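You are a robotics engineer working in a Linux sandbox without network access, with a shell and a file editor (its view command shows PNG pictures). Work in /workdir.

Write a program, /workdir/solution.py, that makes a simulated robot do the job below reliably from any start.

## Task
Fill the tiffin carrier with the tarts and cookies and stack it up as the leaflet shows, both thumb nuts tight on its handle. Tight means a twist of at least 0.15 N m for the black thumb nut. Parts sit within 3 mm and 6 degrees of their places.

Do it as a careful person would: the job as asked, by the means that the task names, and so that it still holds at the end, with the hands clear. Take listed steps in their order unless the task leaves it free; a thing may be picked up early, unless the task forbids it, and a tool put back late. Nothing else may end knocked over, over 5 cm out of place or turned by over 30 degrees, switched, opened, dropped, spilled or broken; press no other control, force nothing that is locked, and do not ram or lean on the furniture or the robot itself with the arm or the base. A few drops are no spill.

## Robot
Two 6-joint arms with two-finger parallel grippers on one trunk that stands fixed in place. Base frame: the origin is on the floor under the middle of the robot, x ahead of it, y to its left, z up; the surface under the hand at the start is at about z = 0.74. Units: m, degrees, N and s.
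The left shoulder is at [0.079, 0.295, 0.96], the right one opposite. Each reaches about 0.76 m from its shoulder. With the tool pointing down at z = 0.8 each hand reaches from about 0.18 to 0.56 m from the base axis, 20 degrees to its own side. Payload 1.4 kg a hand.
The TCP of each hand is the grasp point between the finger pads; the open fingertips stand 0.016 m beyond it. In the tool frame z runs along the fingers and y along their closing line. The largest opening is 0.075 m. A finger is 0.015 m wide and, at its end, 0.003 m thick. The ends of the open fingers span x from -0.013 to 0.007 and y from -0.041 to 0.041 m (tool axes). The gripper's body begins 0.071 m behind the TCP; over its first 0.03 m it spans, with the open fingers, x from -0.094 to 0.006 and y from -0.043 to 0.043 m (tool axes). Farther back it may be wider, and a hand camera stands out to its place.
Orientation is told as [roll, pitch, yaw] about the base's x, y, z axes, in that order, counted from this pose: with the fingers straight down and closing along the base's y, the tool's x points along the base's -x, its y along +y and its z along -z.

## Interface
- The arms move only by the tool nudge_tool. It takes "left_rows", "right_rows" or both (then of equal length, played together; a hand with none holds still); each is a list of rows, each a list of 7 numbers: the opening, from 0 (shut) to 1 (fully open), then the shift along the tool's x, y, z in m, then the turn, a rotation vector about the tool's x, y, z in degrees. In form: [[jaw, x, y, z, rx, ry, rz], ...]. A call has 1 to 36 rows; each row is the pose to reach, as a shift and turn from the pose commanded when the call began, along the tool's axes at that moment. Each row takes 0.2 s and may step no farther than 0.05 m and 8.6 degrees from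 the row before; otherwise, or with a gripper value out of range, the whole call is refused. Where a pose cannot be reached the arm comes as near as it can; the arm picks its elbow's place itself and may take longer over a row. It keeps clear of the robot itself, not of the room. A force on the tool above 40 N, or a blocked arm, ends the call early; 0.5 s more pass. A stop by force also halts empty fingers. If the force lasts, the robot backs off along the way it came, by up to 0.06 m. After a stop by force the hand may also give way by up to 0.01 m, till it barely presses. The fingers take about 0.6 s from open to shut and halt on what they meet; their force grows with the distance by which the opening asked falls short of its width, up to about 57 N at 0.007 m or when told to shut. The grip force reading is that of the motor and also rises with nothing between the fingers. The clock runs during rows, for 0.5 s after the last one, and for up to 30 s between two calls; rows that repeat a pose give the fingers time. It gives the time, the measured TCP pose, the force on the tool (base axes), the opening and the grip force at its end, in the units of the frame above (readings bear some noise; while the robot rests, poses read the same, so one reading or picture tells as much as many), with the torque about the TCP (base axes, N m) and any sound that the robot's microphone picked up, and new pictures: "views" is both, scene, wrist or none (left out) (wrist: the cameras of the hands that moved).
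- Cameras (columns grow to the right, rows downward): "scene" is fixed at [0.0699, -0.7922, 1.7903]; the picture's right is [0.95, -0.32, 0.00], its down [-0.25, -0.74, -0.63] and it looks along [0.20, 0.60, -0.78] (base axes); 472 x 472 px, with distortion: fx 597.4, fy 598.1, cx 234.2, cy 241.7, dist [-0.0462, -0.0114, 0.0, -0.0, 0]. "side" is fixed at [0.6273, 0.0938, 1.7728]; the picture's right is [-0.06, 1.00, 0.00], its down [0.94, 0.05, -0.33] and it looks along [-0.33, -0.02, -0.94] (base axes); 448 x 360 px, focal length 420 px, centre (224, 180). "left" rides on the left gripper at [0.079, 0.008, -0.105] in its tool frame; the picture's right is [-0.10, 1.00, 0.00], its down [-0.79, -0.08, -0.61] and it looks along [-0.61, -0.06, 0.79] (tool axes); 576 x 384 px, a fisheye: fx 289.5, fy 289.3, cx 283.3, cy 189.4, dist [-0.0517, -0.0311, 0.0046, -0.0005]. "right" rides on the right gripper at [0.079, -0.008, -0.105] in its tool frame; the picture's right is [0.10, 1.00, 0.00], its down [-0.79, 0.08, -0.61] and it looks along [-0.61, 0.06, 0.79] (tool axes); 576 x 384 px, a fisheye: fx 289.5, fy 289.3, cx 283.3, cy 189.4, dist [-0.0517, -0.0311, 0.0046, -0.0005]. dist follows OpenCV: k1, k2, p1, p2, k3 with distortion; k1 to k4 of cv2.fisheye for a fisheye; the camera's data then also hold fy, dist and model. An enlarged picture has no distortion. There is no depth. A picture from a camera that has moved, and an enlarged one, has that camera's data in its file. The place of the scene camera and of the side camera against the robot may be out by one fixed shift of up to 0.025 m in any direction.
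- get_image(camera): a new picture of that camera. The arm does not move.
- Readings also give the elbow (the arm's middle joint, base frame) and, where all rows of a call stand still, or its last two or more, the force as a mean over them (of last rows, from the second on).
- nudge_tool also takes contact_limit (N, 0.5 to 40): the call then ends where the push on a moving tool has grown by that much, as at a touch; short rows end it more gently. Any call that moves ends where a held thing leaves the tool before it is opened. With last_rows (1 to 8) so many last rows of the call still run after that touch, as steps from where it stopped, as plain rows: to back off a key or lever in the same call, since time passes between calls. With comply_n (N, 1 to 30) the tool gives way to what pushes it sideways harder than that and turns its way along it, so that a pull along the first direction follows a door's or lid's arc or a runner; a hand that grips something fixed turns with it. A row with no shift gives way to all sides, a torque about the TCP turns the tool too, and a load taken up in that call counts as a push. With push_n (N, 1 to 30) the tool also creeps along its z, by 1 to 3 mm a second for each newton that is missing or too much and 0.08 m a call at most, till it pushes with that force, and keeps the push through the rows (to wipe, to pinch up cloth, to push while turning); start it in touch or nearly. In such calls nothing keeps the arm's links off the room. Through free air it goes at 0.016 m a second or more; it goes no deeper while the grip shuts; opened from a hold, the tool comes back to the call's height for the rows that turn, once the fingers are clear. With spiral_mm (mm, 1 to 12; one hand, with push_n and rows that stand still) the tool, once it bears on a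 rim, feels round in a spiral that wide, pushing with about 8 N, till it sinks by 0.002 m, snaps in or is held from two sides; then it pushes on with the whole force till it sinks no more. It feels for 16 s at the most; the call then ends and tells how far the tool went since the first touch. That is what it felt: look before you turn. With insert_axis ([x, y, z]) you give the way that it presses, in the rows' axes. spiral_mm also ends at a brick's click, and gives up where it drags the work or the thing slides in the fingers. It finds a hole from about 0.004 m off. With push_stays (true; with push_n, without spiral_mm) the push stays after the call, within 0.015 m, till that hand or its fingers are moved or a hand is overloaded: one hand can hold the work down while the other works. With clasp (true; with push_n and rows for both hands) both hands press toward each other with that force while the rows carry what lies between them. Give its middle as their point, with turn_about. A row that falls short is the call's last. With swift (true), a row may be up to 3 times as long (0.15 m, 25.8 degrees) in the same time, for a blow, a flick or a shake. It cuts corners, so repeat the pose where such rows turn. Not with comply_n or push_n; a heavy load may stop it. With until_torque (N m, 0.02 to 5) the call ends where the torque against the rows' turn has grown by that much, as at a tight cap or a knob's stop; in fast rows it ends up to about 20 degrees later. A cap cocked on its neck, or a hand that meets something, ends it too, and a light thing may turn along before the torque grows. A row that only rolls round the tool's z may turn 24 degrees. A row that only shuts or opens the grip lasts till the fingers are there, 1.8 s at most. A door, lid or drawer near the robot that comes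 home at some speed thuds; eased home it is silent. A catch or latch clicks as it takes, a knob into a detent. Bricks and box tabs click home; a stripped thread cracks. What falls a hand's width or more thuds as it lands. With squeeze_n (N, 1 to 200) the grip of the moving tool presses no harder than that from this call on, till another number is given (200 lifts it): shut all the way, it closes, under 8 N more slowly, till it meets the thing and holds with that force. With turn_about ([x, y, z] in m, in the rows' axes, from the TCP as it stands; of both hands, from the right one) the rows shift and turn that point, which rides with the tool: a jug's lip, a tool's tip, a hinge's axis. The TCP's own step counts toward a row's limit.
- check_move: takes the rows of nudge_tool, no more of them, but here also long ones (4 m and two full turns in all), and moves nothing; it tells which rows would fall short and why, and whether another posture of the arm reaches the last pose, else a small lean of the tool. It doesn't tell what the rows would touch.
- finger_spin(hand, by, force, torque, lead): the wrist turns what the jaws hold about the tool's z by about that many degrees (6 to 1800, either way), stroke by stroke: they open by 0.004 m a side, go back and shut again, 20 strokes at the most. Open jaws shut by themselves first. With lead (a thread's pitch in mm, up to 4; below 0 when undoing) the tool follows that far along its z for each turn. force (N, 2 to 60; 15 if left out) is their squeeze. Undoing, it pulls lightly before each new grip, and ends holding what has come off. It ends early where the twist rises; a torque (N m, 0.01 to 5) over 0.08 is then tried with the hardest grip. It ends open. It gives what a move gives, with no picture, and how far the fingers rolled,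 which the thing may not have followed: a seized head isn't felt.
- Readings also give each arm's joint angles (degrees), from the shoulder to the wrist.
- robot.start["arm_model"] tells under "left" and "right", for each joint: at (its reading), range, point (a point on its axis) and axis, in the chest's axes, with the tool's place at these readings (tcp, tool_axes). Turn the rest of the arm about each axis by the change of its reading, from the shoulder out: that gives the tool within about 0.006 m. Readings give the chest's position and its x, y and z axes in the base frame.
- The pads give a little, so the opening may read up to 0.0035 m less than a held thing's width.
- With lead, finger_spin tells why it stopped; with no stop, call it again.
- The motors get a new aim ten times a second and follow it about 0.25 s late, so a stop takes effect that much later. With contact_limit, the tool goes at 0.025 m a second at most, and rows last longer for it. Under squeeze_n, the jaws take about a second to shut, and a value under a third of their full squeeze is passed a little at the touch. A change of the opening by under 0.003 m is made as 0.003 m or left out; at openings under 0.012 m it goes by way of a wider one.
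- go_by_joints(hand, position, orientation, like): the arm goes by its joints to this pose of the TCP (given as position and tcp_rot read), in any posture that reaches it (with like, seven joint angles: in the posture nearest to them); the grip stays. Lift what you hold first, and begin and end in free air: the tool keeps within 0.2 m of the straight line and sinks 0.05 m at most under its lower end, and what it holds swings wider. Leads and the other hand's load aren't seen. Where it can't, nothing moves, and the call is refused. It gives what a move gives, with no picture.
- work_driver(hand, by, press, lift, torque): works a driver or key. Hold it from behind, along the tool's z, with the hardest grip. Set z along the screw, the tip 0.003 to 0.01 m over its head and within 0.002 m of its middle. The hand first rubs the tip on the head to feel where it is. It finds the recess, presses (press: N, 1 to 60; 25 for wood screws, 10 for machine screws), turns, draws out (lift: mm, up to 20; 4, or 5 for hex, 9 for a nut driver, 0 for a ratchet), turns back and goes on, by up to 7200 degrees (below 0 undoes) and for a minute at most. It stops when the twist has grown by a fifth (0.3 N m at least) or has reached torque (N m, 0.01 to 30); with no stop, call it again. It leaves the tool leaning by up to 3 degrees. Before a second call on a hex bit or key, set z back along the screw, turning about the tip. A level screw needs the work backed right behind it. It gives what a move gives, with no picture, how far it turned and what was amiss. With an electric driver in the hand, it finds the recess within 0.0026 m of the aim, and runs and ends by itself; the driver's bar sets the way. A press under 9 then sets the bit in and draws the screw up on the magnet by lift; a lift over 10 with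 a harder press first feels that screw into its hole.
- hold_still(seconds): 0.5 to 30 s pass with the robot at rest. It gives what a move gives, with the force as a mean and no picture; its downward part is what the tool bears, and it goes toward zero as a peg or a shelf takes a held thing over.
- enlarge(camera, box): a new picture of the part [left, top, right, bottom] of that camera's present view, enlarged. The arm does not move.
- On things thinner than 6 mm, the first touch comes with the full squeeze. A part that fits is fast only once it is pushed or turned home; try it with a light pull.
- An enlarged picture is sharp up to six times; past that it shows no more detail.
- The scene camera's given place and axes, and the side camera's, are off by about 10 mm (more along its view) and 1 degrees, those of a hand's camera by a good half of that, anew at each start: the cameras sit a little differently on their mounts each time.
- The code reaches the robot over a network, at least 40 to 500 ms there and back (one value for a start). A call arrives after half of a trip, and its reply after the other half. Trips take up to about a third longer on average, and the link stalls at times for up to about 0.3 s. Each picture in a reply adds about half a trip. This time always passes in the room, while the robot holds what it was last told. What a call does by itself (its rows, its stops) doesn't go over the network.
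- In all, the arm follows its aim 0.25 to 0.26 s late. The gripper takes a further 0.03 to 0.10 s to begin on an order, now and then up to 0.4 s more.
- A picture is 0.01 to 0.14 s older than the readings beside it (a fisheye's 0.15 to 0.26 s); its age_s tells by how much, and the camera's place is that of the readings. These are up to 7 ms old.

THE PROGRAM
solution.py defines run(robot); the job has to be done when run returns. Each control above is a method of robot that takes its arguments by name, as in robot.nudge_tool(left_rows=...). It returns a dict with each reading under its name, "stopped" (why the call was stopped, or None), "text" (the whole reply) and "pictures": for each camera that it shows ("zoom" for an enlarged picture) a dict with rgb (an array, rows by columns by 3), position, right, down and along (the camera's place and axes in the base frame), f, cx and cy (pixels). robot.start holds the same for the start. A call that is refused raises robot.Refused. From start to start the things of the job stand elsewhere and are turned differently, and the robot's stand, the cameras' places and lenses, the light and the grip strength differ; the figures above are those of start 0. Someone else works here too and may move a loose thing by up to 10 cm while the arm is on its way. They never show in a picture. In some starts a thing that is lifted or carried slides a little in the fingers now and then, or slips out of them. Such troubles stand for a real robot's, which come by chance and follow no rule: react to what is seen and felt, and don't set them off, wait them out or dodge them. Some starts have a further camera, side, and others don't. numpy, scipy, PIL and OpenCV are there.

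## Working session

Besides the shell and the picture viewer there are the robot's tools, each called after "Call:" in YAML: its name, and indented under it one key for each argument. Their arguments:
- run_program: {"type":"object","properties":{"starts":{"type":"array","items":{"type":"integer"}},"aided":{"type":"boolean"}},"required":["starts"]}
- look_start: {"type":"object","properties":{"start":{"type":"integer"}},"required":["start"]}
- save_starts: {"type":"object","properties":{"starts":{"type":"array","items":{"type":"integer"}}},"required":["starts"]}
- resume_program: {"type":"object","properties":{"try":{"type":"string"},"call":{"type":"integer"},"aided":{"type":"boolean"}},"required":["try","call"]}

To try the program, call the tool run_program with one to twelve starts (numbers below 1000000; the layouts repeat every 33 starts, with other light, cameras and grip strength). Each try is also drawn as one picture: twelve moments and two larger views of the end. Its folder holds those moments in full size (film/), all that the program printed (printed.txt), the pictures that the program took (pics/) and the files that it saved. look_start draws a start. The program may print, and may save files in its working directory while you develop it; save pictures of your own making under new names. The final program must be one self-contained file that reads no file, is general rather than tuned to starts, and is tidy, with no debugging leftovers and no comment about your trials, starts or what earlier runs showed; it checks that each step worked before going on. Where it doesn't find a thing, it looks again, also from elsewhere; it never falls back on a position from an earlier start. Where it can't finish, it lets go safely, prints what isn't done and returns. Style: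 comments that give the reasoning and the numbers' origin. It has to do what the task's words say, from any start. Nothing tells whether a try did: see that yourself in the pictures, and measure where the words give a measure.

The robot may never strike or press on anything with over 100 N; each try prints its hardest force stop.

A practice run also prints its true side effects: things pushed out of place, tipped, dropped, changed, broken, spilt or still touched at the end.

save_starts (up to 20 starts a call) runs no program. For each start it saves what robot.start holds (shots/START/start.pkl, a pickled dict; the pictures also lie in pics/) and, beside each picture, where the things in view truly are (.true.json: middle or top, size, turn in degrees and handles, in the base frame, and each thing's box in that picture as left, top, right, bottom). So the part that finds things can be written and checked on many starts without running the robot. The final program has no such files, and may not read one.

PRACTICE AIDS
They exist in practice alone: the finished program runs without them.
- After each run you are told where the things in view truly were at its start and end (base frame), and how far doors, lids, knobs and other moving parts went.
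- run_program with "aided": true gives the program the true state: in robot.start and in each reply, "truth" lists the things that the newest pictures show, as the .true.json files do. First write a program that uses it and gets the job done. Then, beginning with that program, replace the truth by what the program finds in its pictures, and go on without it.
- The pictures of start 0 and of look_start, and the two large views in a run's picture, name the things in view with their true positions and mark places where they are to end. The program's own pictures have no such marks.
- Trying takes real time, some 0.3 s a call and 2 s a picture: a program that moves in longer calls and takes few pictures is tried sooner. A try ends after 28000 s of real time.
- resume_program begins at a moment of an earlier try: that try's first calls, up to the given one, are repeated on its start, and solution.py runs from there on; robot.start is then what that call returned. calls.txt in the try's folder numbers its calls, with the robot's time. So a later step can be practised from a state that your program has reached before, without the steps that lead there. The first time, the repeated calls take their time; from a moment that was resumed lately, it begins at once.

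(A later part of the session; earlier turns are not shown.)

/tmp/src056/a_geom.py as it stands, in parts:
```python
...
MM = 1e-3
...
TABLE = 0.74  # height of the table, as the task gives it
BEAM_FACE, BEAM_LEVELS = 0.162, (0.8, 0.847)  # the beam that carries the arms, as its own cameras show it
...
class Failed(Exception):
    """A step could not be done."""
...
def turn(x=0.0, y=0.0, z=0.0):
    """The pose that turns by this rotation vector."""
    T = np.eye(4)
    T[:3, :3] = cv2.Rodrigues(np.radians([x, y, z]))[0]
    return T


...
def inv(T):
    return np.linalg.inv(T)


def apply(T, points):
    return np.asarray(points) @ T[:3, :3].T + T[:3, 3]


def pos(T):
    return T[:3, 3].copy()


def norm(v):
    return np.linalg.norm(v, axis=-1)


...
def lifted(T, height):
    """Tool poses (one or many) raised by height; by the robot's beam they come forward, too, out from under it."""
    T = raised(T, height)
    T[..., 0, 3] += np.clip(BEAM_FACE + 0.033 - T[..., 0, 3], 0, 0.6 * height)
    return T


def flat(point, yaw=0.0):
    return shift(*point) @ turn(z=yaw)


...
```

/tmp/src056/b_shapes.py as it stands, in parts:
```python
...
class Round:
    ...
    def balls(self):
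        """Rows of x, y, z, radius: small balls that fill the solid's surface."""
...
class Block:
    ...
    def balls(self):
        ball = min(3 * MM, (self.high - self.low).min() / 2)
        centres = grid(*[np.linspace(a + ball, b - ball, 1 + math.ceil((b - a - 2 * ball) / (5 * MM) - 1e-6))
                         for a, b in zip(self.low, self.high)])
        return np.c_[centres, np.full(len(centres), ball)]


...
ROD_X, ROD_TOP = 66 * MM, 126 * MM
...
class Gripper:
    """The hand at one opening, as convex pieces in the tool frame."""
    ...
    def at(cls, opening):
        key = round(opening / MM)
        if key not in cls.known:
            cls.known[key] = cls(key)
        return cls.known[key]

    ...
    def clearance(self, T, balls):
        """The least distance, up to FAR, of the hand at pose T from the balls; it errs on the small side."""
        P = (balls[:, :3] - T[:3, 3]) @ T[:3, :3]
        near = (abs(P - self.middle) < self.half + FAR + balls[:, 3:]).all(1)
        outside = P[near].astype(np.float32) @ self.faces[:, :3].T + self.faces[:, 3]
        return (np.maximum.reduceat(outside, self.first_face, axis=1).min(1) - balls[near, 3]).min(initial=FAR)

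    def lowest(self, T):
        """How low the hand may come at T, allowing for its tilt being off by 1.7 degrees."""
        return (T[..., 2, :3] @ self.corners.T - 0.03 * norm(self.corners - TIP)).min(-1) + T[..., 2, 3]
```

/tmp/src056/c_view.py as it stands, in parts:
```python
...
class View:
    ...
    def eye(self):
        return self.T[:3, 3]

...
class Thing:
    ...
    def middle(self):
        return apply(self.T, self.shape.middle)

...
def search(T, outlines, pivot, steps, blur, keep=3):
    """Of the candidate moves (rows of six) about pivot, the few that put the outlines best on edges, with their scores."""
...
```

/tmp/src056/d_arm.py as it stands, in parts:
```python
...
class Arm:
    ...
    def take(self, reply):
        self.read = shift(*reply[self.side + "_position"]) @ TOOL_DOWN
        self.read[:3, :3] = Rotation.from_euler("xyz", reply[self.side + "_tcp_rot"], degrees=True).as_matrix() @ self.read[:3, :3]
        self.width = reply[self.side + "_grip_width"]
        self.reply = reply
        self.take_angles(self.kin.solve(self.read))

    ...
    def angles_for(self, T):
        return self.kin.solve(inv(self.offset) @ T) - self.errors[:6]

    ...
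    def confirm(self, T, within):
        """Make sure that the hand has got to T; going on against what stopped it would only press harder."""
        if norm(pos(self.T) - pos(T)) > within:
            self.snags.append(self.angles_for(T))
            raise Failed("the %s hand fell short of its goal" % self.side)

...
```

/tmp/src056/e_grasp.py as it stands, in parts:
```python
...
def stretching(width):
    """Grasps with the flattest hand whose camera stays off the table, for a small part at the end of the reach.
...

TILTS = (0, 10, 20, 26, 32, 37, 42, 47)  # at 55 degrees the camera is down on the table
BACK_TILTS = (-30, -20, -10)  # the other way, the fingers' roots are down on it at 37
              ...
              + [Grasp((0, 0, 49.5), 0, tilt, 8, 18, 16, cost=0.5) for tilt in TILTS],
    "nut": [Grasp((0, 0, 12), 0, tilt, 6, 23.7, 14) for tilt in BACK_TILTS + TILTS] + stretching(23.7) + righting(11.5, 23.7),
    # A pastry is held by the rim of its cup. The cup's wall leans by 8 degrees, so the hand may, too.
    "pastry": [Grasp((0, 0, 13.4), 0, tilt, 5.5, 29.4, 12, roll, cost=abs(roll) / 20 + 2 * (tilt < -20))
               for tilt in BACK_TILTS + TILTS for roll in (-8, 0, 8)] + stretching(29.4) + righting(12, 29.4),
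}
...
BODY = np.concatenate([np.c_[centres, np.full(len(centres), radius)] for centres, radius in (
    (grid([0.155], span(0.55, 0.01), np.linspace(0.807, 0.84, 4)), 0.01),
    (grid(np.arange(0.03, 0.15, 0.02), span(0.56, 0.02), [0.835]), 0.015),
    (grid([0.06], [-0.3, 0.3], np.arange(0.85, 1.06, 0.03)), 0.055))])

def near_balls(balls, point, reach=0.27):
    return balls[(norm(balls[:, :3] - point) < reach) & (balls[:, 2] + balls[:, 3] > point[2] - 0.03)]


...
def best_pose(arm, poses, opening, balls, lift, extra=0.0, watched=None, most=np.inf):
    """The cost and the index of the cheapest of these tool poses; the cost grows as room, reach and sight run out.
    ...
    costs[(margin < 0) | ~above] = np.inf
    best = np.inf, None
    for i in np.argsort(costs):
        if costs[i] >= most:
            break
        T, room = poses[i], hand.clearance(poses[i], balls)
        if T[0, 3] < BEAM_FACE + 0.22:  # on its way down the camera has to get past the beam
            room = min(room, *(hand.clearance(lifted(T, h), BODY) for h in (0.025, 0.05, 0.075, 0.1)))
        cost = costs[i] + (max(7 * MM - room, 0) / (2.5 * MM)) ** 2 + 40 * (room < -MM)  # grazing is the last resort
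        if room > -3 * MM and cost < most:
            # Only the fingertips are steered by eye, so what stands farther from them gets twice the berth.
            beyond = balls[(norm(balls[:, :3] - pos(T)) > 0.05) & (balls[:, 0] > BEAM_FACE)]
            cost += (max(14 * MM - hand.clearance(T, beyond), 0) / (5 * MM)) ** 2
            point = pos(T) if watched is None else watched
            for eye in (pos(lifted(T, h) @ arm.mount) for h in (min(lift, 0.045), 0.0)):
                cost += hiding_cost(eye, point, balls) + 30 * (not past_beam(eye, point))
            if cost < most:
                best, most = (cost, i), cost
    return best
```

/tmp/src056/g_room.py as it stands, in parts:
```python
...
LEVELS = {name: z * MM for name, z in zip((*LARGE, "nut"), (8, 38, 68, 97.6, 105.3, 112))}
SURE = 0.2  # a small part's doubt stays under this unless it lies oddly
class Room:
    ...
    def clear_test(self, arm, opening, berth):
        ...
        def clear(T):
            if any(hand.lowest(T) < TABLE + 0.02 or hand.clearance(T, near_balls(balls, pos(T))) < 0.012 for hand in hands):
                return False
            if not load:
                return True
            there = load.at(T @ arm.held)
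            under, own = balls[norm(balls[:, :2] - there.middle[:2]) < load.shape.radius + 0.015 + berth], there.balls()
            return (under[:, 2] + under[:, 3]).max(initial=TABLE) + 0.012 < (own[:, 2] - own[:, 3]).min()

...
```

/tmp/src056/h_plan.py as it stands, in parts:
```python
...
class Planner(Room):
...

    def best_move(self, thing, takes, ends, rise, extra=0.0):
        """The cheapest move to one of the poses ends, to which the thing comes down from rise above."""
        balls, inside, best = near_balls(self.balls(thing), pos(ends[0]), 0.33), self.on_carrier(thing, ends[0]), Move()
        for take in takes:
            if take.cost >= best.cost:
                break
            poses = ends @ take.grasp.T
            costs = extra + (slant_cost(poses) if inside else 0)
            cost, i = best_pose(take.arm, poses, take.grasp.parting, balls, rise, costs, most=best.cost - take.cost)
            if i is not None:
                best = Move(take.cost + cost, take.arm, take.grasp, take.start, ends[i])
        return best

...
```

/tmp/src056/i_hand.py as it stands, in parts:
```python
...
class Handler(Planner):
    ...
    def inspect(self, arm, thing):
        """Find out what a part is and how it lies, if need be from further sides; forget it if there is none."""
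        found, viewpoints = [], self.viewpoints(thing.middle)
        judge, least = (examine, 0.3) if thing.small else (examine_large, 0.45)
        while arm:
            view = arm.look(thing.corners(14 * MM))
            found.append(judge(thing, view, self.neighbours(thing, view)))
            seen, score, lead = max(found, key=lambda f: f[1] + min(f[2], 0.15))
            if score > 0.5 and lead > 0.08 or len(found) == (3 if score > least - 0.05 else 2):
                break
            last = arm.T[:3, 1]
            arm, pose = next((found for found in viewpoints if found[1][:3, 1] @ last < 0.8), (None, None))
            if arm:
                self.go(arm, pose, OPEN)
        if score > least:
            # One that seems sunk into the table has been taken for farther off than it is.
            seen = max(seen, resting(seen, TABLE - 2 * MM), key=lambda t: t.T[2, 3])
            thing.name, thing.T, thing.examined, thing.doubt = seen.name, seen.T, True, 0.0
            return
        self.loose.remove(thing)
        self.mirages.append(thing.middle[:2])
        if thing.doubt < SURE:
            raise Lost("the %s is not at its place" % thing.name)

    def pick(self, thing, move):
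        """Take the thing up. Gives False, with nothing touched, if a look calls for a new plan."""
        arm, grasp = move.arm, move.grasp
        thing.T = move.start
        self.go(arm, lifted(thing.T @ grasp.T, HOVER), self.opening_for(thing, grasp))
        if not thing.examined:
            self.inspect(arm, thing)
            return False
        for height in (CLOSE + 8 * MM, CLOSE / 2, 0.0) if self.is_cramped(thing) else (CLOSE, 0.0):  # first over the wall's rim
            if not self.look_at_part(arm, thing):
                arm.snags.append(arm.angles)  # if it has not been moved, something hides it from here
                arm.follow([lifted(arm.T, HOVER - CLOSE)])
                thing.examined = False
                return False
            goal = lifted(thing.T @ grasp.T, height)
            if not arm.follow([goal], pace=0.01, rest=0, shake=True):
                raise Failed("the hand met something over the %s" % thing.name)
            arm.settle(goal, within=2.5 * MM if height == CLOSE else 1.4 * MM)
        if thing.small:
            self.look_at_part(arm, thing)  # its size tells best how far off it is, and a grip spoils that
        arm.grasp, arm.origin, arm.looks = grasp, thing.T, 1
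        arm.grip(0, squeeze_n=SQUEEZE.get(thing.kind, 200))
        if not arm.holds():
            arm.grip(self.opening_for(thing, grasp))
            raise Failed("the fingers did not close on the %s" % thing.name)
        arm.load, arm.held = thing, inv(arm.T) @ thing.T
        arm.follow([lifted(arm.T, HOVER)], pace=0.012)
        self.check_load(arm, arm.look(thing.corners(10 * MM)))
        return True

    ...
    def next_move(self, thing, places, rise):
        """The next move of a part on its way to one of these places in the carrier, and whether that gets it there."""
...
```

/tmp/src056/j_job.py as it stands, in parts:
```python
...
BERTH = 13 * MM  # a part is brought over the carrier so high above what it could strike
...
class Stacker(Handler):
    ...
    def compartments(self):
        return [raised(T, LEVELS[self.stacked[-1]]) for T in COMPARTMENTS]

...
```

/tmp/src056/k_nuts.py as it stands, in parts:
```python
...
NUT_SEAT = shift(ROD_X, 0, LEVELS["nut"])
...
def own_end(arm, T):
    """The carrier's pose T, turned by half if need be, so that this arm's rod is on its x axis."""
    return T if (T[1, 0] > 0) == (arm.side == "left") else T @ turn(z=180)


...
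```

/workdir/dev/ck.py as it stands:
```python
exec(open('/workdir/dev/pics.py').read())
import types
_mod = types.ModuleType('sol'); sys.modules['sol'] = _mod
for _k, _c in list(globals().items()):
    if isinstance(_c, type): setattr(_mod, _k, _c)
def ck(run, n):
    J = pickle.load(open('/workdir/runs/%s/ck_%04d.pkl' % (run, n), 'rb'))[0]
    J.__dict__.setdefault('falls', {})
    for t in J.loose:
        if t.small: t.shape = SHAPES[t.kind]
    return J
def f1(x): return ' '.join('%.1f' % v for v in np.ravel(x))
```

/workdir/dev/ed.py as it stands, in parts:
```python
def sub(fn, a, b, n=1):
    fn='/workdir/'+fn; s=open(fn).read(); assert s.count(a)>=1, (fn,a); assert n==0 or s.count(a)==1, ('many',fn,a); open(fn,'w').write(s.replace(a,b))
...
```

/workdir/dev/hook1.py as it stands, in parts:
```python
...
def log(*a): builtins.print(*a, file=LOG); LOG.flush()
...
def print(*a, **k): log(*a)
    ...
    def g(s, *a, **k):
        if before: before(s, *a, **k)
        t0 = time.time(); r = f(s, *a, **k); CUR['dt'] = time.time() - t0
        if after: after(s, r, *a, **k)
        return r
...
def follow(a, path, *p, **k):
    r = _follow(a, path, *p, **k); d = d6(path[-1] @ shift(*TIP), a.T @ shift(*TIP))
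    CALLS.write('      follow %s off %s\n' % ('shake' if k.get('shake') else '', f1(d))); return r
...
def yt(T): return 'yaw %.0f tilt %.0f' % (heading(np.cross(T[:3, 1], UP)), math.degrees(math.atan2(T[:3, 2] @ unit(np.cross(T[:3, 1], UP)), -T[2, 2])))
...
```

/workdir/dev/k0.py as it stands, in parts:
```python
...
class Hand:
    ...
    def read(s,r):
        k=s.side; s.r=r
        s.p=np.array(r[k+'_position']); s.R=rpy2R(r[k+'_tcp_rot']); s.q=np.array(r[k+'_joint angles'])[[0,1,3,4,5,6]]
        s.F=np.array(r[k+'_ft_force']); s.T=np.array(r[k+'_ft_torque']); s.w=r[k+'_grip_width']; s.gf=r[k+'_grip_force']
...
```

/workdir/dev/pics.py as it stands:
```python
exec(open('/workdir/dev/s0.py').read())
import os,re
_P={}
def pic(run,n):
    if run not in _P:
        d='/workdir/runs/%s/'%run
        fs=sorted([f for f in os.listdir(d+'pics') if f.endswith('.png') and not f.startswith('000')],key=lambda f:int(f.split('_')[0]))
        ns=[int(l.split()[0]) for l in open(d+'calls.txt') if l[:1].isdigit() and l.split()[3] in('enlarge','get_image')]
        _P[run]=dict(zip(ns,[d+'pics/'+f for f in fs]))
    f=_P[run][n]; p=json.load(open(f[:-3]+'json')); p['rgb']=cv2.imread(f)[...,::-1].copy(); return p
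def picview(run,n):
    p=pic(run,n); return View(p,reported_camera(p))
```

View /tmp/a.png

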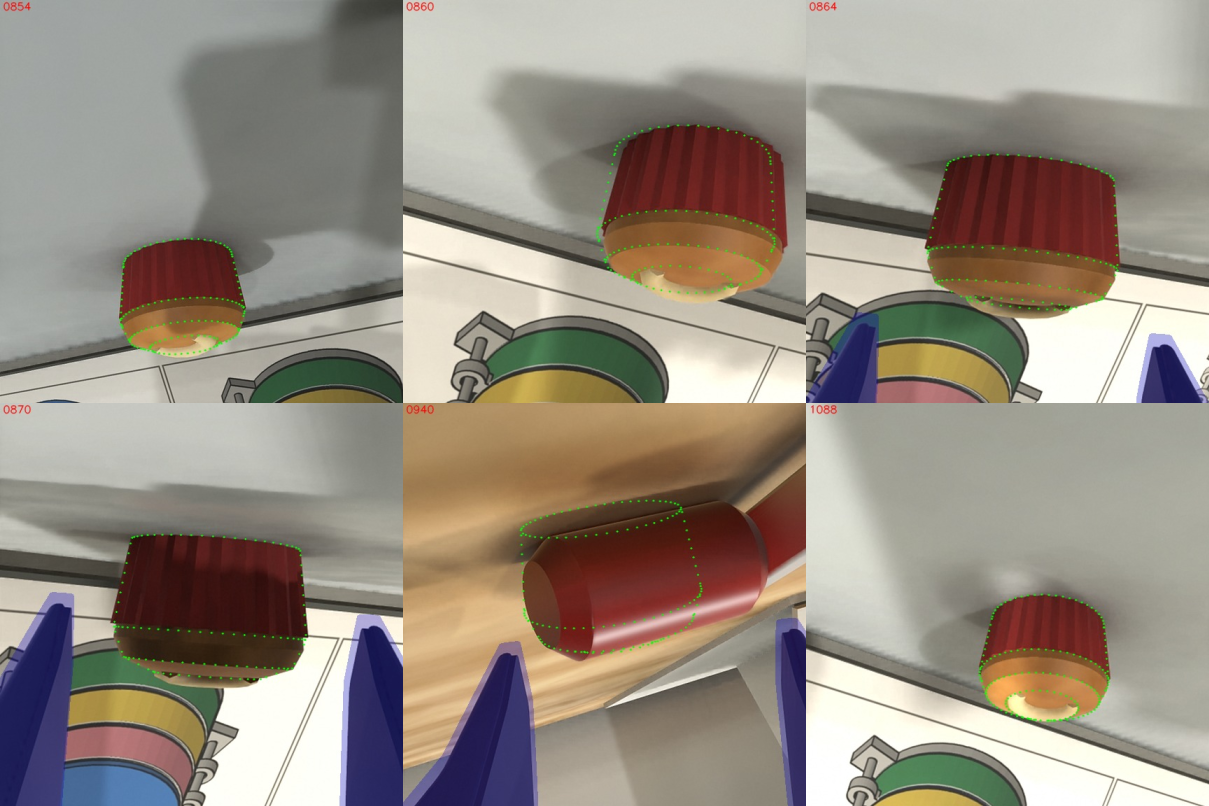

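```bash
cd /workdir; awk '/===== start_nut/ {f=1} /===== run_down/ {exit} f' runs/056_start199/log.txt | grep -E "pick|Setback|=====|examine|grip|stock|\[" | cut -c1-170 | head -32; awk '($1>=944 && $1<=950) || ($1>=1004 && $1<=1014)' runs/056_start199/calls.log | grep -v follow | cut -c1-120; echo 166; grep -B7 "Setback with putting" runs/056_start166/log.txt | grep -E "pick|Setback|examine" | cut -c1-150;  awk '($1>=1456 && $1<=1461)' runs/056_start166/calls.log | grep -v follow | cut -c1-120
```

```text
===== start_nut [] 902
 902 pick nut at 258.0 124.0 740.0 lean 0 left cost 0.9 yaw -60 tilt 10 -> 406.5 34.2 856.4 lean 0 yaw -51 tilt 10
   907 examine nut doubt 0.02 -> nut lean 1 score 0.75 lead 0.22 d 0.7 -4.0 1.5 (0.8s)
 907 pick nut at 258.6 119.9 741.5 lean 1 left cost 0.6 yaw -60 tilt 10 -> 406.5 34.2 856.4 lean 0 yaw -51 tilt 10
   917 grip 0.0 -> 22.8 F 28.0
   937 grip 30.7 -> 30.8 F 0.0
===== start_nut [] 940
 940 pick nut at 172.0 112.0 740.0 lean 0 left cost 3.2 yaw 0 tilt -30 -> 421.5 165.1 855.1 lean 1 yaw 69 tilt -31
   944 examine nut doubt 0.06 -> nut lean 0 score 0.75 lead 0.19 d -1.7 -4.4 0.9 (0.3s)
 944 pick nut at 170.2 107.6 740.9 lean 0 left cost 4.4 yaw -0 tilt -35 -> 421.5 165.1 855.1 lean 1 yaw 69 tilt -36
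  [947 nudge_tool] the left forearm leant on something, up to 21 N
  [948 nudge_tool] the left forearm leant on something, up to 32 N | hardest press of base, trunk or arm so far: 32 N
Setback with putting on the nuts: the left hand fell short of its goal.
===== recover [] 948
  [949 nudge_tool] the left forearm leant on something, up to 32 N | hardest press of base, trunk or arm so far: 32 N
  [950 nudge_tool] hardest press of base, trunk or arm so far: 32 N
  [951 nudge_tool] hardest press of base, trunk or arm so far: 32 N
  [953 nudge_tool] hardest press of base, trunk or arm so far: 32 N
  [954 nudge_tool] hardest press of base, trunk or arm so far: 32 N
  [955 nudge_tool] hardest press of base, trunk or arm so far: 32 N
  [957 nudge_tool] hardest press of base, trunk or arm so far: 32 N
  [959 nudge_tool] hardest press of base, trunk or arm so far: 32 N
  [961 nudge_tool] hardest press of base, trunk or arm so far: 32 N
  [963 nudge_tool] hardest press of base, trunk or arm so far: 32 N
  [965 nudge_tool] hardest press of base, trunk or arm so far: 32 N
  [967 nudge_tool] hardest press of base, trunk or arm so far: 32 N
  [969 nudge_tool] hardest press of base, trunk or arm so far: 32 N
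  [970 nudge_tool] hardest press of base, trunk or arm so far: 32 N
  [971 nudge_tool] hardest press of base, trunk or arm so far: 32 N
  [972 nudge_tool] hardest press of base, trunk or arm so far: 32 N
  [974 nudge_tool] hardest press of base, trunk or arm so far: 32 N
  [975 nudge_tool] hardest press of base, trunk or arm so far: 32 N
945 left rows 12 pos [0.1951, 0.1052, 0.8049] rot [0.7, 34.9, 0.1] F [0.0, 0.8, 0.4] w 34.8 gf 0.0 
947 left rows 15 pos [0.1946, 0.1007, 0.7956] rot [-0.8, 33.4, 0.1] F [-2.6, 3.6, 8.8] w 34.8 gf 0.1 
948 left rows 12 pos [0.1956, 0.0987, 0.7885] rot [-1.0, 32.9, -0.4] F [-4.3, 4.3, 14.6] w 34.8 gf 0.0 
949 left rows 9 pos [0.2144, 0.0801, 0.9085] rot [-4.7, 28.4, -3.3] F [2.1, -0.9, -1.1] w 34.8 gf 0.0 
950 left rows 11 pos [0.2378, 0.2757, 0.9759] rot [1.0, 0.7, -0.2] F [3.0, 0.1, 2.1] w 74.9 gf 0.2 
1004 left rows 7 pos [0.1959, 0.107, 0.8653] rot [1.1, 35.1, 16.1] F [1.2, -1.2, -0.8] w 35.7 gf 0.2 
1005 left rows 14 pos [0.1946, 0.1058, 0.8052] rot [0.8, 35.3, 16.0] F [0.4, 0.5, -0.6] w 35.7 gf 0.0 
1007 left rows 15 pos [0.1941, 0.1038, 0.7902] rot [-1.0, 33.3, 15.8] F [-2.2, 2.6, 7.7] w 35.7 gf 0.0 
1008 left rows 11 pos [0.1981, 0.0993, 0.7823] rot [-2.4, 32.6, 14.7] F [-3.3, 3.7, 12.7] w 35.7 gf 0.1 
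1009 left rows 9 pos [0.1934, 0.1005, 0.7931] rot [-1.0, 33.7, 15.0] F [4.9, -1.0, -0.3] w 35.7 gf 0.0 
1010 left rows 16 pos [0.193, 0.1006, 0.7931] rot [-0.8, 33.8, 15.1] F [1.8, 0.4, -0.3] w 74.9 gf 0.1 
1011 left rows 21 pos [0.1902, 0.1033, 0.7945] rot [-0.1, 34.0, 15.5] F [1.7, 0.4, -0.5] w 74.9 gf 0.0 
1012 left rows 5 pos [0.191, 0.1031, 0.7943] rot [-0.4, 33.8, 15.4] F [0.2, -0.5, 0.4] w 74.9 gf 0.1 
1013 left rows 9 pos [0.2156, 0.0912, 0.9597] rot [-5.8, 29.5, 12.6] F [-2.5, 0.3, -1.9] w 74.9 gf 0.0 
1014 left rows 9 pos [0.2377, 0.2761, 0.9764] rot [0.9, 0.2, 0.3] F [2.8, 0.0, 1.5] w 74.9 gf 0.1 
166
   1453 examine nut doubt 0.07 -> nut lean 1 score 0.69 lead 0.20 d 0.6 -4.6 1.7 (0.4s)
 1453 pick nut at 170.5 107.3 741.7 lean 1 left cost 4.6 yaw 0 tilt -36 -> 427.6 164.2 855.1 lean 1 yaw 76 tilt -36
Setback with putting on the nuts: the left hand fell short of its goal.
1456 left rows 14 pos [0.1933, 0.1045, 0.809] rot [0.2, 35.5, 0.4] F [-1.4, 0.9, 1.4] w 35.8 gf 0.1 
1459 left rows 15 pos [0.194, 0.1011, 0.7956] rot [-0.6, 33.5, 0.2] F [-3.4, 2.5, 10.0] w 35.8 gf 0.1 
1460 left rows 12 pos [0.2055, 0.0907, 0.778] rot [-3.3, 30.0, -1.3] F [-2.9, 3.3, 13.7] w 35.8 gf 0.0 
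1461 left rows 9 pos [0.2236, 0.0738, 0.921] rot [-4.0, 28.9, -2.1] F [0.1, 0.2, -0.3] w 35.8 gf 0.0 
```

```bash
cd /workdir; echo 198; grep -B8 "Setback with the yellow" runs/056_start198/log.txt | cut -c1-150; awk '($1>=256 && $1<=262)' runs/056_start198/calls.log | grep -v follow | cut -c1-120; python - <<'EOF'
import glob,re
for f in sorted(glob.glob('/workdir/runs/04[79]_*/log.txt')+glob.glob('/workdir/runs/05[56]_*/log.txt')):
    L=open(f).read().split('\n')
    for i,l in enumerate(L):
        m=re.match(r' \d+ pick (pine|choc|cash|nut)',l)
        p=re.search(r'examine \w+ doubt (\S+) -> (\w+) lean (\d+) score (\S+) lead (\S+)',L[i-1]) if m else None
        if p:
            k=i-1; sc=[]
            while 'examine' in L[k]: sc.append(float(re.search(r'score (\S+)',L[k]).group(1))); k-=1
            if max(sc)<0.5: print(f[14:26],'doubt',p.group(1),p.group(2),'lean',p.group(3),sc,l[:48],[x.strip() for x in L[i:i+8] if 'grip' in x][:1])
EOF
```

```text
198
   247 fit yellow 0.76 d 0.7 0.2 0.0 -0.2 0.4 0.1
   250 grip 0.0 -> 1.4 F 56.3
   253 fit yellow 0.74 d 0.1 4.3 0.1 0.1 0.3 -6.0
      in hand 2.8 -0.1 -2.1 3.9 -0.1 4.4
   258 fit base 0.77 d 1.6 -0.7 -0.7 -0.5 -0.2 0.1
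   258 fit yellow 0.74 d -0.1 0.1 -0.3 -0.1 0.3 -0.3
      in hand 2.9 0.0 -1.9 3.9 0.1 4.7
  [261 nudge_tool] left hand out of reach, approached as far as the arm can: row 1 (row 1: joint 4 at its end (1 is at the shoulder); short by 0.008 m
Setback with the yellow tier: the left hand fell short of its goal.
256 left rows 14 pos [0.4661, 0.0787, 0.9222] rot [-8.8, -36.5, 71.3] F [-1.1, 1.6, -2.4] w 1.4 gf 57.0 
259 left rows 3 pos [0.4809, 0.0671, 0.9375] rot [-14.0, -34.9, 74.3] F [5.5, -4.7, 0.6] w 1.4 gf 57.1 
260 left rows 5 pos [0.4228, 0.0504, 0.934] rot [-7.3, -36.8, 70.3] F [3.5, -4.0, 0.4] w 1.4 gf 56.7 
261 left rows 13 pos [0.4227, 0.0507, 0.9341] rot [-7.2, -36.8, 70.2] F [3.0, -2.2, -0.9] w 1.4 gf 57.0 
262 left rows 3 pos [0.4227, 0.0507, 0.9341] rot [-7.2, -36.8, 70.2] F [2.8, -1.8, -0.9] w 1.4 gf 56.6 
047_start104 doubt 0.00 pineapple lean 81 [0.46, 0.44, 0.34]  312 pick pineapple at 275.3 2.9 751.9 lean 81 l ['322 grip 0.0 -> 18.6 F 5.6']
047_start104 doubt 0.00 pineapple lean 80 [0.39, 0.38, 0.3]  343 pick pineapple at 524.0 96.7 756.1 lean 80  ['354 grip 0.0 -> 19.8 F 3.9']
047_start104 doubt 0.00 pineapple lean 2 [0.32, 0.39, 0.34]  379 pick pineapple at 268.6 1.8 737.3 lean 2 le ['396 grip 0.0 -> 20.1 F 2.6']
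049_start148 doubt 0.76 cashew lean 84 [0.17, 0.22]  252 pick nut at 658.0 16.0 740.0 lean 0 right c []
049_start148 doubt 0.66 nut lean 90 [0.08, 0.15]  264 pick chocolate at 494.0 660.0 740.0 lean 0  []
049_start148 doubt 0.35 chocolate lean 87 [0.12, -0.05]  272 pick cashew at 341.2 3.6 748.0 lean 0 left  []
055_start194 doubt 0.28 pineapple lean 25 [-0.01, 0.02]  804 pick cashew at 422.0 -294.0 740.0 lean 0 ri []
055_start194 doubt 0.74 cashew lean 81 [0.4, 0.4, 0.45]  818 pick cashew at 423.0 -287.8 751.1 lean 80 r ['831 grip 0.0 -> 25.4 F 2.8']
056_start215 doubt 0.00 pineapple lean 1 [0.26, 0.29, 0.37]  356 pick pineapple at 350.6 23.6 741.2 lean 2 l ['369 grip 0.0 -> 23.1 F 5.9']
056_start220 doubt 0.21 chocolate lean 86 [-0.04, -0.02]  818 pick cashew at 586.0 610.0 740.0 lean 0 lef []
056_start220 doubt 0.25 chocolate lean 26 [0.01, -0.07]  824 pick cashew at 228.0 -268.0 740.0 lean 0 ri ['841 grip 0.0 -> 24.8 F 3.0']
056_start225 doubt 0.72 cashew lean 31 [0.41]  930 pick cashew at 657.8 612.0 746.7 lean 31 le ['948 grip 0.0 -> 11.3 F 0.0']
056_start225 doubt 0.41 cashew lean 152 [0.3]  1004 pick cashew at 674.0 618.0 740.0 lean 0 le []
056_start225 doubt 0.76 cashew lean 25 [0.27]  1007 pick nut at 644.0 86.0 740.0 lean 0 left c ['1023 grip 0.0 -> 22.7 F 26.6']
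056_start225 doubt 0.75 cashew lean 25 [0.32]  1257 pick cashew at 684.2 632.7 756.3 lean 25 l []
056_start225 doubt 1.44 cashew lean 154 [0.24]  1323 pick cashew at 678.0 638.0 740.0 lean 0 le []
```

```bash
cd /workdir; sed -n '/^class Kinematics/,/^class Arm/p' src/d_arm.py; sed -n '/^class Gripper/,/^$/p;' src/b_shapes.py | head -5; awk '/^class Gripper/ {f=1} f' src/b_shapes.py; grep -n "^CAMERA\|^HAND\|^TIP" src/*.py; grep -h "leant" runs/0[45]*/log.txt | wc -l; grep -l "leant" runs/0[45]*/log.txt | tr '\n' ' '
```

```text
class Kinematics:
    """A waist, three parallel pitch joints, a wrist swing and a roll; the last two axes meet."""

    def __init__(self, model, chest):
        self.at = np.array(model["at"], float)[JOINTS]
        self.limits = np.array(model["range"], float)[JOINTS]
        self.limits[2, 0] = BENT_ELBOW
        self.points = points = np.array(model["point"], float)[JOINTS] + chest
        self.axes = unit(np.array(model["axis"], float)[JOINTS])
        self.home = shift(*(np.array(model["tcp"]) + chest))
        self.home[:3, :3] = Rotation.from_matrix(np.array(model["tool_axes"]).T).as_matrix()
        self.waist = points[0]
        wrist = points[5] + self.axes[5] * ((points[4] - points[5]) @ self.axes[5])
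        self.wrist = apply(inv(self.home), wrist)
        out = np.cross(self.axes[1], UP)
        shoulder, elbow, bend, end = (complex((p - self.waist) @ out, p[2]) for p in (*points[1:4], wrist))
        self.shoulder, self.links = shoulder, (abs(elbow - shoulder), abs(bend - elbow), abs(end - bend))
        self.signs = np.sign([self.axes[0, 2], -1, 1, 1, self.axes[4] @ out, -self.axes[5, 2]])
        self.zero = np.zeros(6)
        self.zero = self.solve(self.home) - self.at

    def forward(self, angles):
        T = np.eye(4)
        for point, axis, angle in zip(self.points, self.axes, angles - self.at):
            joint = turn(*axis * angle)
            joint[:3, 3] = point - joint[:3, :3] @ point
            T = T @ joint
        return T @ self.home

    def solve(self, T):
        """The joint angles, elbow up, for one tool pose or many; out of reach the arm is straight."""
        x, y, fingers = T[..., :3, 0], T[..., :3, 1], T[..., :3, 2]
        wrist = T[..., :3, :3] @ self.wrist + T[..., :3, 3]
        level = (wrist - self.waist) * [1, 1, 0]
        out = unit(level)
        left = np.cross(UP, out)
        swing_axis = unit(np.cross(fingers, left))
        pitch = np.arctan2(fingers[..., 2], dot(fingers, out))  # the last link points the way the fingers do
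        upper, fore, last = self.links
        reach = norm(level) + 1j * wrist[..., 2] - last * np.exp(1j * pitch) - self.shoulder
        elbow = np.arccos(np.clip((abs(reach) ** 2 - upper ** 2 - fore ** 2) / (2 * upper * fore), -1, 1))
        rise = np.angle(reach) + np.arctan2(fore * np.sin(elbow), upper + fore * np.cos(elbow))
        angles = [np.arctan2(out[..., 1], out[..., 0]), rise, elbow, rise - elbow - pitch,
                  np.arcsin(dot(fingers, left)), np.arctan2(dot(y, swing_axis), -dot(x, swing_axis))]
        return np.degrees(np.stack(angles, -1)) * self.signs - self.zero


class Arm:
class Gripper:
    """The hand at one opening, as convex pieces in the tool frame."""
    known = {}

class Gripper:
    """The hand at one opening, as convex pieces in the tool frame."""
    known = {}

    @classmethod
    def at(cls, opening):
        key = round(opening / MM)
        if key not in cls.known:
            cls.known[key] = cls(key)
        return cls.known[key]

    def __init__(self, opening_mm):
        half = opening_mm / 2
        pieces = [[(x, s * (half + y), z) for z, front, thick in pair for x in (front, 6) for y in (0, thick)]
                  for s in SIDES for pair in zip(FINGER_SLICES, FINGER_SLICES[1:])]
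        pieces.append(grid((-95, 6), (-47, 47), (-105, -68)))  # the racks that drive the fingers
        ring = np.radians(np.arange(0, 360, 45))
        pieces.append([(-44 + 33 * math.cos(a), 33 * math.sin(a), z) for a in ring for z in (-100, -230)])  # motors
        self.seen = [np.array(p, float) * MM for p in pieces[:-1]]
        pieces.append(grid((-20, 80), (-14, 14), (-127, -112)))  # the camera's stick
        pieces.append([(87 + x, y, -119 + z) for x, z in ((19, 0), (0, 19), (-19, 0), (0, -19)) for y in (-22, 22)])
        self.corners = np.concatenate([np.array(p, float) * MM for p in pieces])
        faces = [np.unique(ConvexHull(np.array(p, float) * MM).equations.round(6), axis=0) for p in pieces]
        self.faces = np.concatenate(faces).astype(np.float32)
        self.middle, self.half = (self.corners.max(0) + self.corners.min(0)) / 2, np.ptp(self.corners, axis=0) / 2
        self.first_face = np.cumsum([0] + [len(f) for f in faces[:-1]])

    def clearance(self, T, balls):
        """The least distance, up to FAR, of the hand at pose T from the balls; it errs on the small side."""
        P = (balls[:, :3] - T[:3, 3]) @ T[:3, :3]
        near = (abs(P - self.middle) < self.half + FAR + balls[:, 3:]).all(1)
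        outside = P[near].astype(np.float32) @ self.faces[:, :3].T + self.faces[:, 3]
        return (np.maximum.reduceat(outside, self.first_face, axis=1).min(1) - balls[near, 3]).min(initial=FAR)

    def lowest(self, T):
        """How low the hand may come at T, allowing for its tilt being off by 1.7 degrees."""
        return (T[..., 2, :3] @ self.corners.T - 0.03 * norm(self.corners - TIP)).min(-1) + T[..., 2, 3]


src/b_shapes.py:171:TIP = np.array([0.0, 0.0, 16 * MM])  # the middle between the fingertips
src/b_shapes.py:172:CAMERA = np.array([0.079, 0.0, -0.105])
18
runs/043_start71/log.txt runs/055_start176/log.txt runs/056_start166/log.txt runs/056_start199/log.txt runs/056_start209/log.txt 
```

```bash
cd /workdir; grep -H "leant" runs/0[45]*/log.txt | cut -c6-120 | head -20; cat > /tmp/fa.py <<'EOF'
exec(open('/workdir/dev/ck.py').read())
import glob
def joints(kin, angles):
    T=np.eye(4); out=[]
    for point, axis, angle in zip(kin.points, kin.axes, angles - kin.at):
        out.append(apply(T,point)); joint = turn(*axis * angle); joint[:3, 3] = point - joint[:3, :3] @ point; T = T @ joint
    return out, T@kin.home
for run,calls in (('056_start199',(945,947,948,1005,1007)),('056_start166',(1456,1459))):
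    n=max(int(f[-8:-4]) for f in glob.glob('/workdir/runs/%s/ck_*'%run) if int(f[-8:-4])<=calls[0]); J=ck(run,n); a=J.arms[0]
    if run.endswith('199'): print('links',f1(np.array(a.kin.links)*1000),'wrist in tool',f1(a.kin.wrist*1000))
    for l in open('/workdir/runs/%s/calls.log'%run):
        m=re.match(r'(\d+) left rows \d+ pos (\[.*?\]) rot (\[.*?\])',l)
        if m and int(m.group(1)) in calls:
            a.load=None; a.take({'left_position':eval(m.group(2)),'left_tcp_rot':eval(m.group(3)),'left_grip_width':.03})
            P,T=joints(a.kin,a.angles+a.errors[:6]); P=[apply(a.offset,p) for p in P]; B=J.carrier.balls()
            def near(p): d=norm(B[:,:3]-p)-B[:,3]; return '%s gap %.0f to %s'%(f1(p*1000),d.min()*1000,f1(B[d.argmin(),:3]*1000))
            print(m.group(1),'J4',near(P[3]),'| J5',near(P[4]),'| hand',round(1000*Gripper.at(.035).clearance(a.T,B)))
EOF
OMP_NUM_THREADS=1 python /tmp/fa.py
```

```text
043_start71/log.txt:  [1505 nudge_tool] the right forearm leant on something, up to 4 N
043_start71/log.txt:  [1553 nudge_tool] the right forearm leant on something, up to 6 N
055_start176/log.txt:  [607 nudge_tool] the left wrist leant on something, up to 5 N
055_start176/log.txt:  [613 nudge_tool] the left wrist leant on something, up to 4 N
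056_start166/log.txt:  [1451 nudge_tool] the left forearm leant on something, up to 11 N
056_start166/log.txt:  [1454 nudge_tool] the left forearm leant on something, up to 10 N
056_start166/log.txt:  [1456 nudge_tool] the left forearm leant on something, up to 4 N
056_start166/log.txt:  [1459 nudge_tool] the left forearm leant on something, up to 25 N
056_start166/log.txt:  [1460 nudge_tool] the left forearm leant on something, up to 34 N | hardest press of base, t
056_start166/log.txt:  [1461 nudge_tool] the left forearm leant on something, up to 29 N | hardest press of base, t
056_start166/log.txt:  [1519 nudge_tool] the left forearm leant on something, up to 13 N | hardest press of base, t
056_start199/log.txt:  [947 nudge_tool] the left forearm leant on something, up to 21 N
056_start199/log.txt:  [948 nudge_tool] the left forearm leant on something, up to 32 N | hardest press of base, tr
056_start199/log.txt:  [949 nudge_tool] the left forearm leant on something, up to 32 N | hardest press of base, tr
056_start199/log.txt:  [1007 nudge_tool] the left forearm leant on something, up to 21 N | hardest press of base, t
056_start199/log.txt:  [1008 nudge_tool] the left forearm leant on something, up to 32 N | hardest press of base, t
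056_start199/log.txt:  [1009 nudge_tool] left hand out of reach, approached as far as the arm can: row 3 (row 3: th
056_start209/log.txt:  [452 nudge_tool] left hand out of reach, approached as far as the arm can: row 2 (row 2: the
links 264.0 252.2 74.0 wrist in tool -44.1 0.0 -166.4
945 J4 354.7 85.7 981.4 gap 92 to 408.8 86.0 902.7 | J5 353.5 86.8 897.5 gap 51 to 407.2 86.1 898.8 | hand 19
947 J4 349.1 87.0 976.9 gap 92 to 408.8 86.0 902.7 | J5 350.5 86.0 893.0 gap 48 to 361.4 87.7 843.8 | hand 20
948 J4 348.5 84.6 971.2 gap 88 to 405.7 73.2 903.8 | J5 350.5 83.2 887.4 gap 43 to 361.4 87.7 843.8 | hand 19
1005 J4 349.4 127.0 982.6 gap 100 to 412.1 115.0 902.4 | J5 352.4 125.3 898.9 gap 55 to 363.6 118.4 843.4 | hand 12
1007 J4 340.8 130.3 973.7 gap 99 to 411.8 128.2 903.2 | J5 347.4 126.2 890.3 gap 48 to 363.6 118.4 843.4 | hand 12
1456 J4 356.0 87.3 984.4 gap 91 to 399.2 75.2 903.5 | J5 354.5 88.4 900.6 gap 45 to 401.9 83.6 898.6 | hand 16
1459 J4 350.5 87.1 977.0 gap 88 to 399.2 75.2 903.5 | J5 351.7 86.1 893.1 gap 47 to 401.3 79.4 899.7 | hand 17
```

```bash
cd /workdir; cat > /tmp/e4.py <<'EOF'
exec(open('/workdir/dev/ed.py').read())
sub('src/e_grasp.py', '''def near_balls(balls, point, reach=0.27):
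    return balls[(norm(balls[:, :3] - point) < reach) & (balls[:, 2] + balls[:, 3] > point[2] - 0.03)]
''', '''def near_balls(balls, point, reach=0.31):
    return balls[(norm(balls[:, :3] - point) < reach) & (balls[:, 2] + balls[:, 3] > point[2] - 0.03)]


def wrist_room(arm, T, balls):
    """The room that the wrist's motor has with the tool at T; it reaches 56 mm from where the last two axes meet."""
    return (norm(balls[:, :3] - apply(T, arm.kin.wrist)) - balls[:, 3]).min(initial=1.0) - 56 * MM
''')
sub('src/e_grasp.py', '''        cost = costs[i] + (max(7 * MM - room, 0) / (2.5 * MM)) ** 2 + 40 * (room < -MM)  # grazing is the last resort
        if room > -3 * MM and cost < most:
            # Only the fingertips are steered by eye, so what stands farther from them gets twice the berth.
            beyond = balls[(norm(balls[:, :3] - pos(T)) > 0.05) & (balls[:, 0] > BEAM_FACE)]
            cost += (max(14 * MM - hand.clearance(T, beyond), 0) / (5 * MM)) ** 2
''', '''        cost = costs[i] + (max(7 * MM - room, 0) / (2.5 * MM)) ** 2 + 40 * (room < -MM)  # grazing is the last resort
        if room > -3 * MM and cost < most:
            # Only the fingertips are steered by eye, so what stands farther from them gets twice the berth.
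            beyond = balls[(norm(balls[:, :3] - pos(T)) > 0.05) & (balls[:, 0] > BEAM_FACE)]
            cost += (max(14 * MM - hand.clearance(T, beyond), 0) / (5 * MM)) ** 2
            cost += (max(14 * MM - wrist_room(arm, T, beyond), 0) / (2 * MM)) ** 2
''')
sub('src/g_room.py', '''            if any(hand.lowest(T) < TABLE + 0.02 or hand.clearance(T, near_balls(balls, pos(T))) < 0.012 for hand in hands):
                return False
''', '''            if any(hand.lowest(T) < TABLE + 0.02 or hand.clearance(T, near_balls(balls, pos(T))) < 0.012 for hand in hands):
                return False
            if wrist_room(arm, T, balls[len(BODY):]) < 0:
                return False
''')
sub('src/e_grasp.py', '''TILTS = (0, 10,''', '''STRETCHING = {"nut": stretching(23.7), "pastry": stretching(29.4)}
TILTS = (0, 10,''')
sub('src/e_grasp.py', '+ stretching(23.7) + righting', '+ STRETCHING["nut"] + righting')
sub('src/e_grasp.py', '+ stretching(29.4) + righting', '+ STRETCHING["pastry"] + righting')
sub('src/h_plan.py', '''    def best_move(self, thing, takes''', '''    def revised(self, arm, thing, grasp):
        """At full stretch a part seems a centimetre off till it is seen from close by, so then the grasp is chosen anew."""
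        grasps = STRETCHING.get(thing.kind, [])
        if grasp not in grasps:
            return grasp
        poses, costs = thing.T @ np.array([g.T for g in grasps]), np.array([g.cost for g in grasps])
        _, i = best_pose(arm, poses, grasp.opening, near_balls(self.balls(thing), pos(thing.T)), 0.0, costs)
        return grasp if i is None else grasps[i]

    def best_move(self, thing, takes''')
sub('src/i_hand.py', '''            goal = lifted(thing.T @ grasp.T, height)
            if not arm.follow([goal], pace=0.01, rest=0, shake=True):
                raise Failed("the hand met something over the %s" % thing.name)
''', '''            grasp = self.revised(arm, thing, grasp)
            goal = lifted(thing.T @ grasp.T, height)
            if not arm.follow([goal], pace=0.01, rest=0, shake=True):
                raise Failed("the hand met something over the %s" % thing.name)
            arm.confirm(goal, 14 * MM)
''')
sub('src/i_hand.py', '''        if score > least:
            # One that''', '''        # What looked doubtful from afar has to be seen clearly, or from two sides.
        if score > 0.5 or score > least and (thing.doubt <= SURE or sum(f[1] > least for f in found) > 1):
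            # One that''')
EOF
python /tmp/e4.py; ./build.sh dev/hook0.py dev/hook1.py dev/x15.py; cat > /tmp/t1.py <<'EOF'
exec(open('/workdir/dev/ck.py').read())
import glob
def last_ck(run,c): return ck(run,max(int(f[-8:-4]) for f in glob.glob('/workdir/runs/%s/ck_*'%run) if int(f[-8:-4])<=c))
for run,c in (('056_start199',941),('056_start166',1449)):
    J=last_ck(run,c)
    for xy in ((.170,.1075),(.168,.112),(.166,.104)):
        t=min(J.loose,key=lambda t:norm(t.middle[:2]-[.17,.11])); t.T=flat([*xy,.741]); t.examined=True
        seats=[inv(J.carrier.T)@own_end(a,J.carrier.T)@NUT_SEAT for a in J.arms if a not in J.nuts]
        t0=time.time(); m,last=J.next_move(t,seats,ROD_TOP-LEVELS['nut']+BERTH)
        print(run,m.arm and (m.arm.side,round(m.cost,1),yt(m.start@m.grasp.T),yt(m.end@m.grasp.T),last,'wrist %.0f'%(1000*wrist_room(m.arm,m.start@m.grasp.T,J.carrier.balls()))),'%.1fs'%(time.time()-t0))
J=last_ck('056_start225',848); t=min(J.loose,key=lambda t:norm(t.middle[:2]-[.7,.01])); t.T=flat([.7152,.0054,.7456]); t.examined=True
m,last=J.next_move(t,J.compartments(),39*MM); print(m.arm.side,m.cost,m.grasp.cost,yt(m.start@m.grasp.T))
t.T=m.start
for p in ((.7075,.015,.7424),(.7034,.0148,.7443)):
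    t.T[:3,3]=p; g=J.revised(m.arm,t,m.grasp); print(g.cost,yt(t.T@g.T),f1(m.arm.angles_for(t.T@g.T)))
EOF
OMP_NUM_THREADS=1 python /tmp/t1.py; awk '$1>=604 && $1<=614' runs/055_start176/calls.log | grep -v follow | cut -c1-110; grep -E "^ (5[89][0-9]|60[0-9]) pick" runs/055_start176/log.txt
```

```text
056_start199 ('left', np.float64(4.9), 'yaw 15 tilt -35', 'yaw 69 tilt -36', True, 'wrist 14') 0.8s
056_start199 ('left', np.float64(4.9), 'yaw 15 tilt -35', 'yaw 69 tilt -36', True, 'wrist 17') 0.7s
056_start199 ('left', np.float64(6.5), 'yaw -15 tilt -35', 'yaw 69 tilt -36', True, 'wrist 13') 0.7s
056_start166 ('left', np.float64(6.2), 'yaw 30 tilt -35', 'yaw 76 tilt -36', True, 'wrist 37') 0.8s
056_start166 ('left', np.float64(6.4), 'yaw 15 tilt -35', 'yaw 76 tilt -36', True, 'wrist 14') 0.8s
056_start166 ('left', np.float64(11.1), 'yaw 15 tilt -35', 'yaw 76 tilt -36', True, 'wrist 14') 0.8s
right 114.43188995098902 80 yaw 25 tilt 55
63 yaw 25 tilt 55 25.9 87.9 23.0 15.0 90.4 1.1
47 yaw 25 tilt 55 26.1 86.6 25.2 14.1 90.5 1.2
606 left rows 13 pos [0.3278, -0.1164, 0.7556] rot [-1.6, 33.6, 179.7] F [0.2, -1.2, 0.1] w 41.3 gf 0.0 
607 left rows 10 pos [0.3275, -0.1171, 0.7554] rot [-0.9, 33.9, -179.9] F [0.7, 0.2, 1.1] w 41.3 gf 0.0 
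608 left rows 10 pos [0.3275, -0.1171, 0.7555] rot [-0.9, 33.9, -179.9] F [0.7, 0.1, 0.3] w 41.3 gf 0.1 
609 left rows 10 pos [0.3275, -0.1171, 0.7555] rot [-0.9, 33.9, -179.9] F [0.5, 0.2, 0.7] w 41.3 gf 0.0 
610 left rows 10 pos [0.3275, -0.1171, 0.7555] rot [-0.9, 33.9, -179.9] F [1.1, -0.1, 0.8] w 41.3 gf 0.1 
613 left rows 3 pos [0.3277, -0.1167, 0.7551] rot [-1.2, 33.8, 179.9] F [1.2, -1.2, 1.0] w 24.8 gf 3.0 {'squee
614 left rows 8 pos [0.3233, -0.1123, 0.7911] rot [-3.6, 33.1, 178.4] F [-0.3, 0.8, -1.6] w 24.8 gf 3.8 
 592 pick chocolate at 324.0 -118.0 740.0 lean 0 right cost 7.3 yaw 18 tilt 20 -> 421.6 -25.5 785.7 lean 0 yaw -43 tilt 21
 596 pick chocolate at 326.7 -117.2 763.2 lean 178 left cost 40.0 yaw -179 tilt -33 -> 348.9 71.1 755.6 lean 94 yaw -45 tilt 51
```

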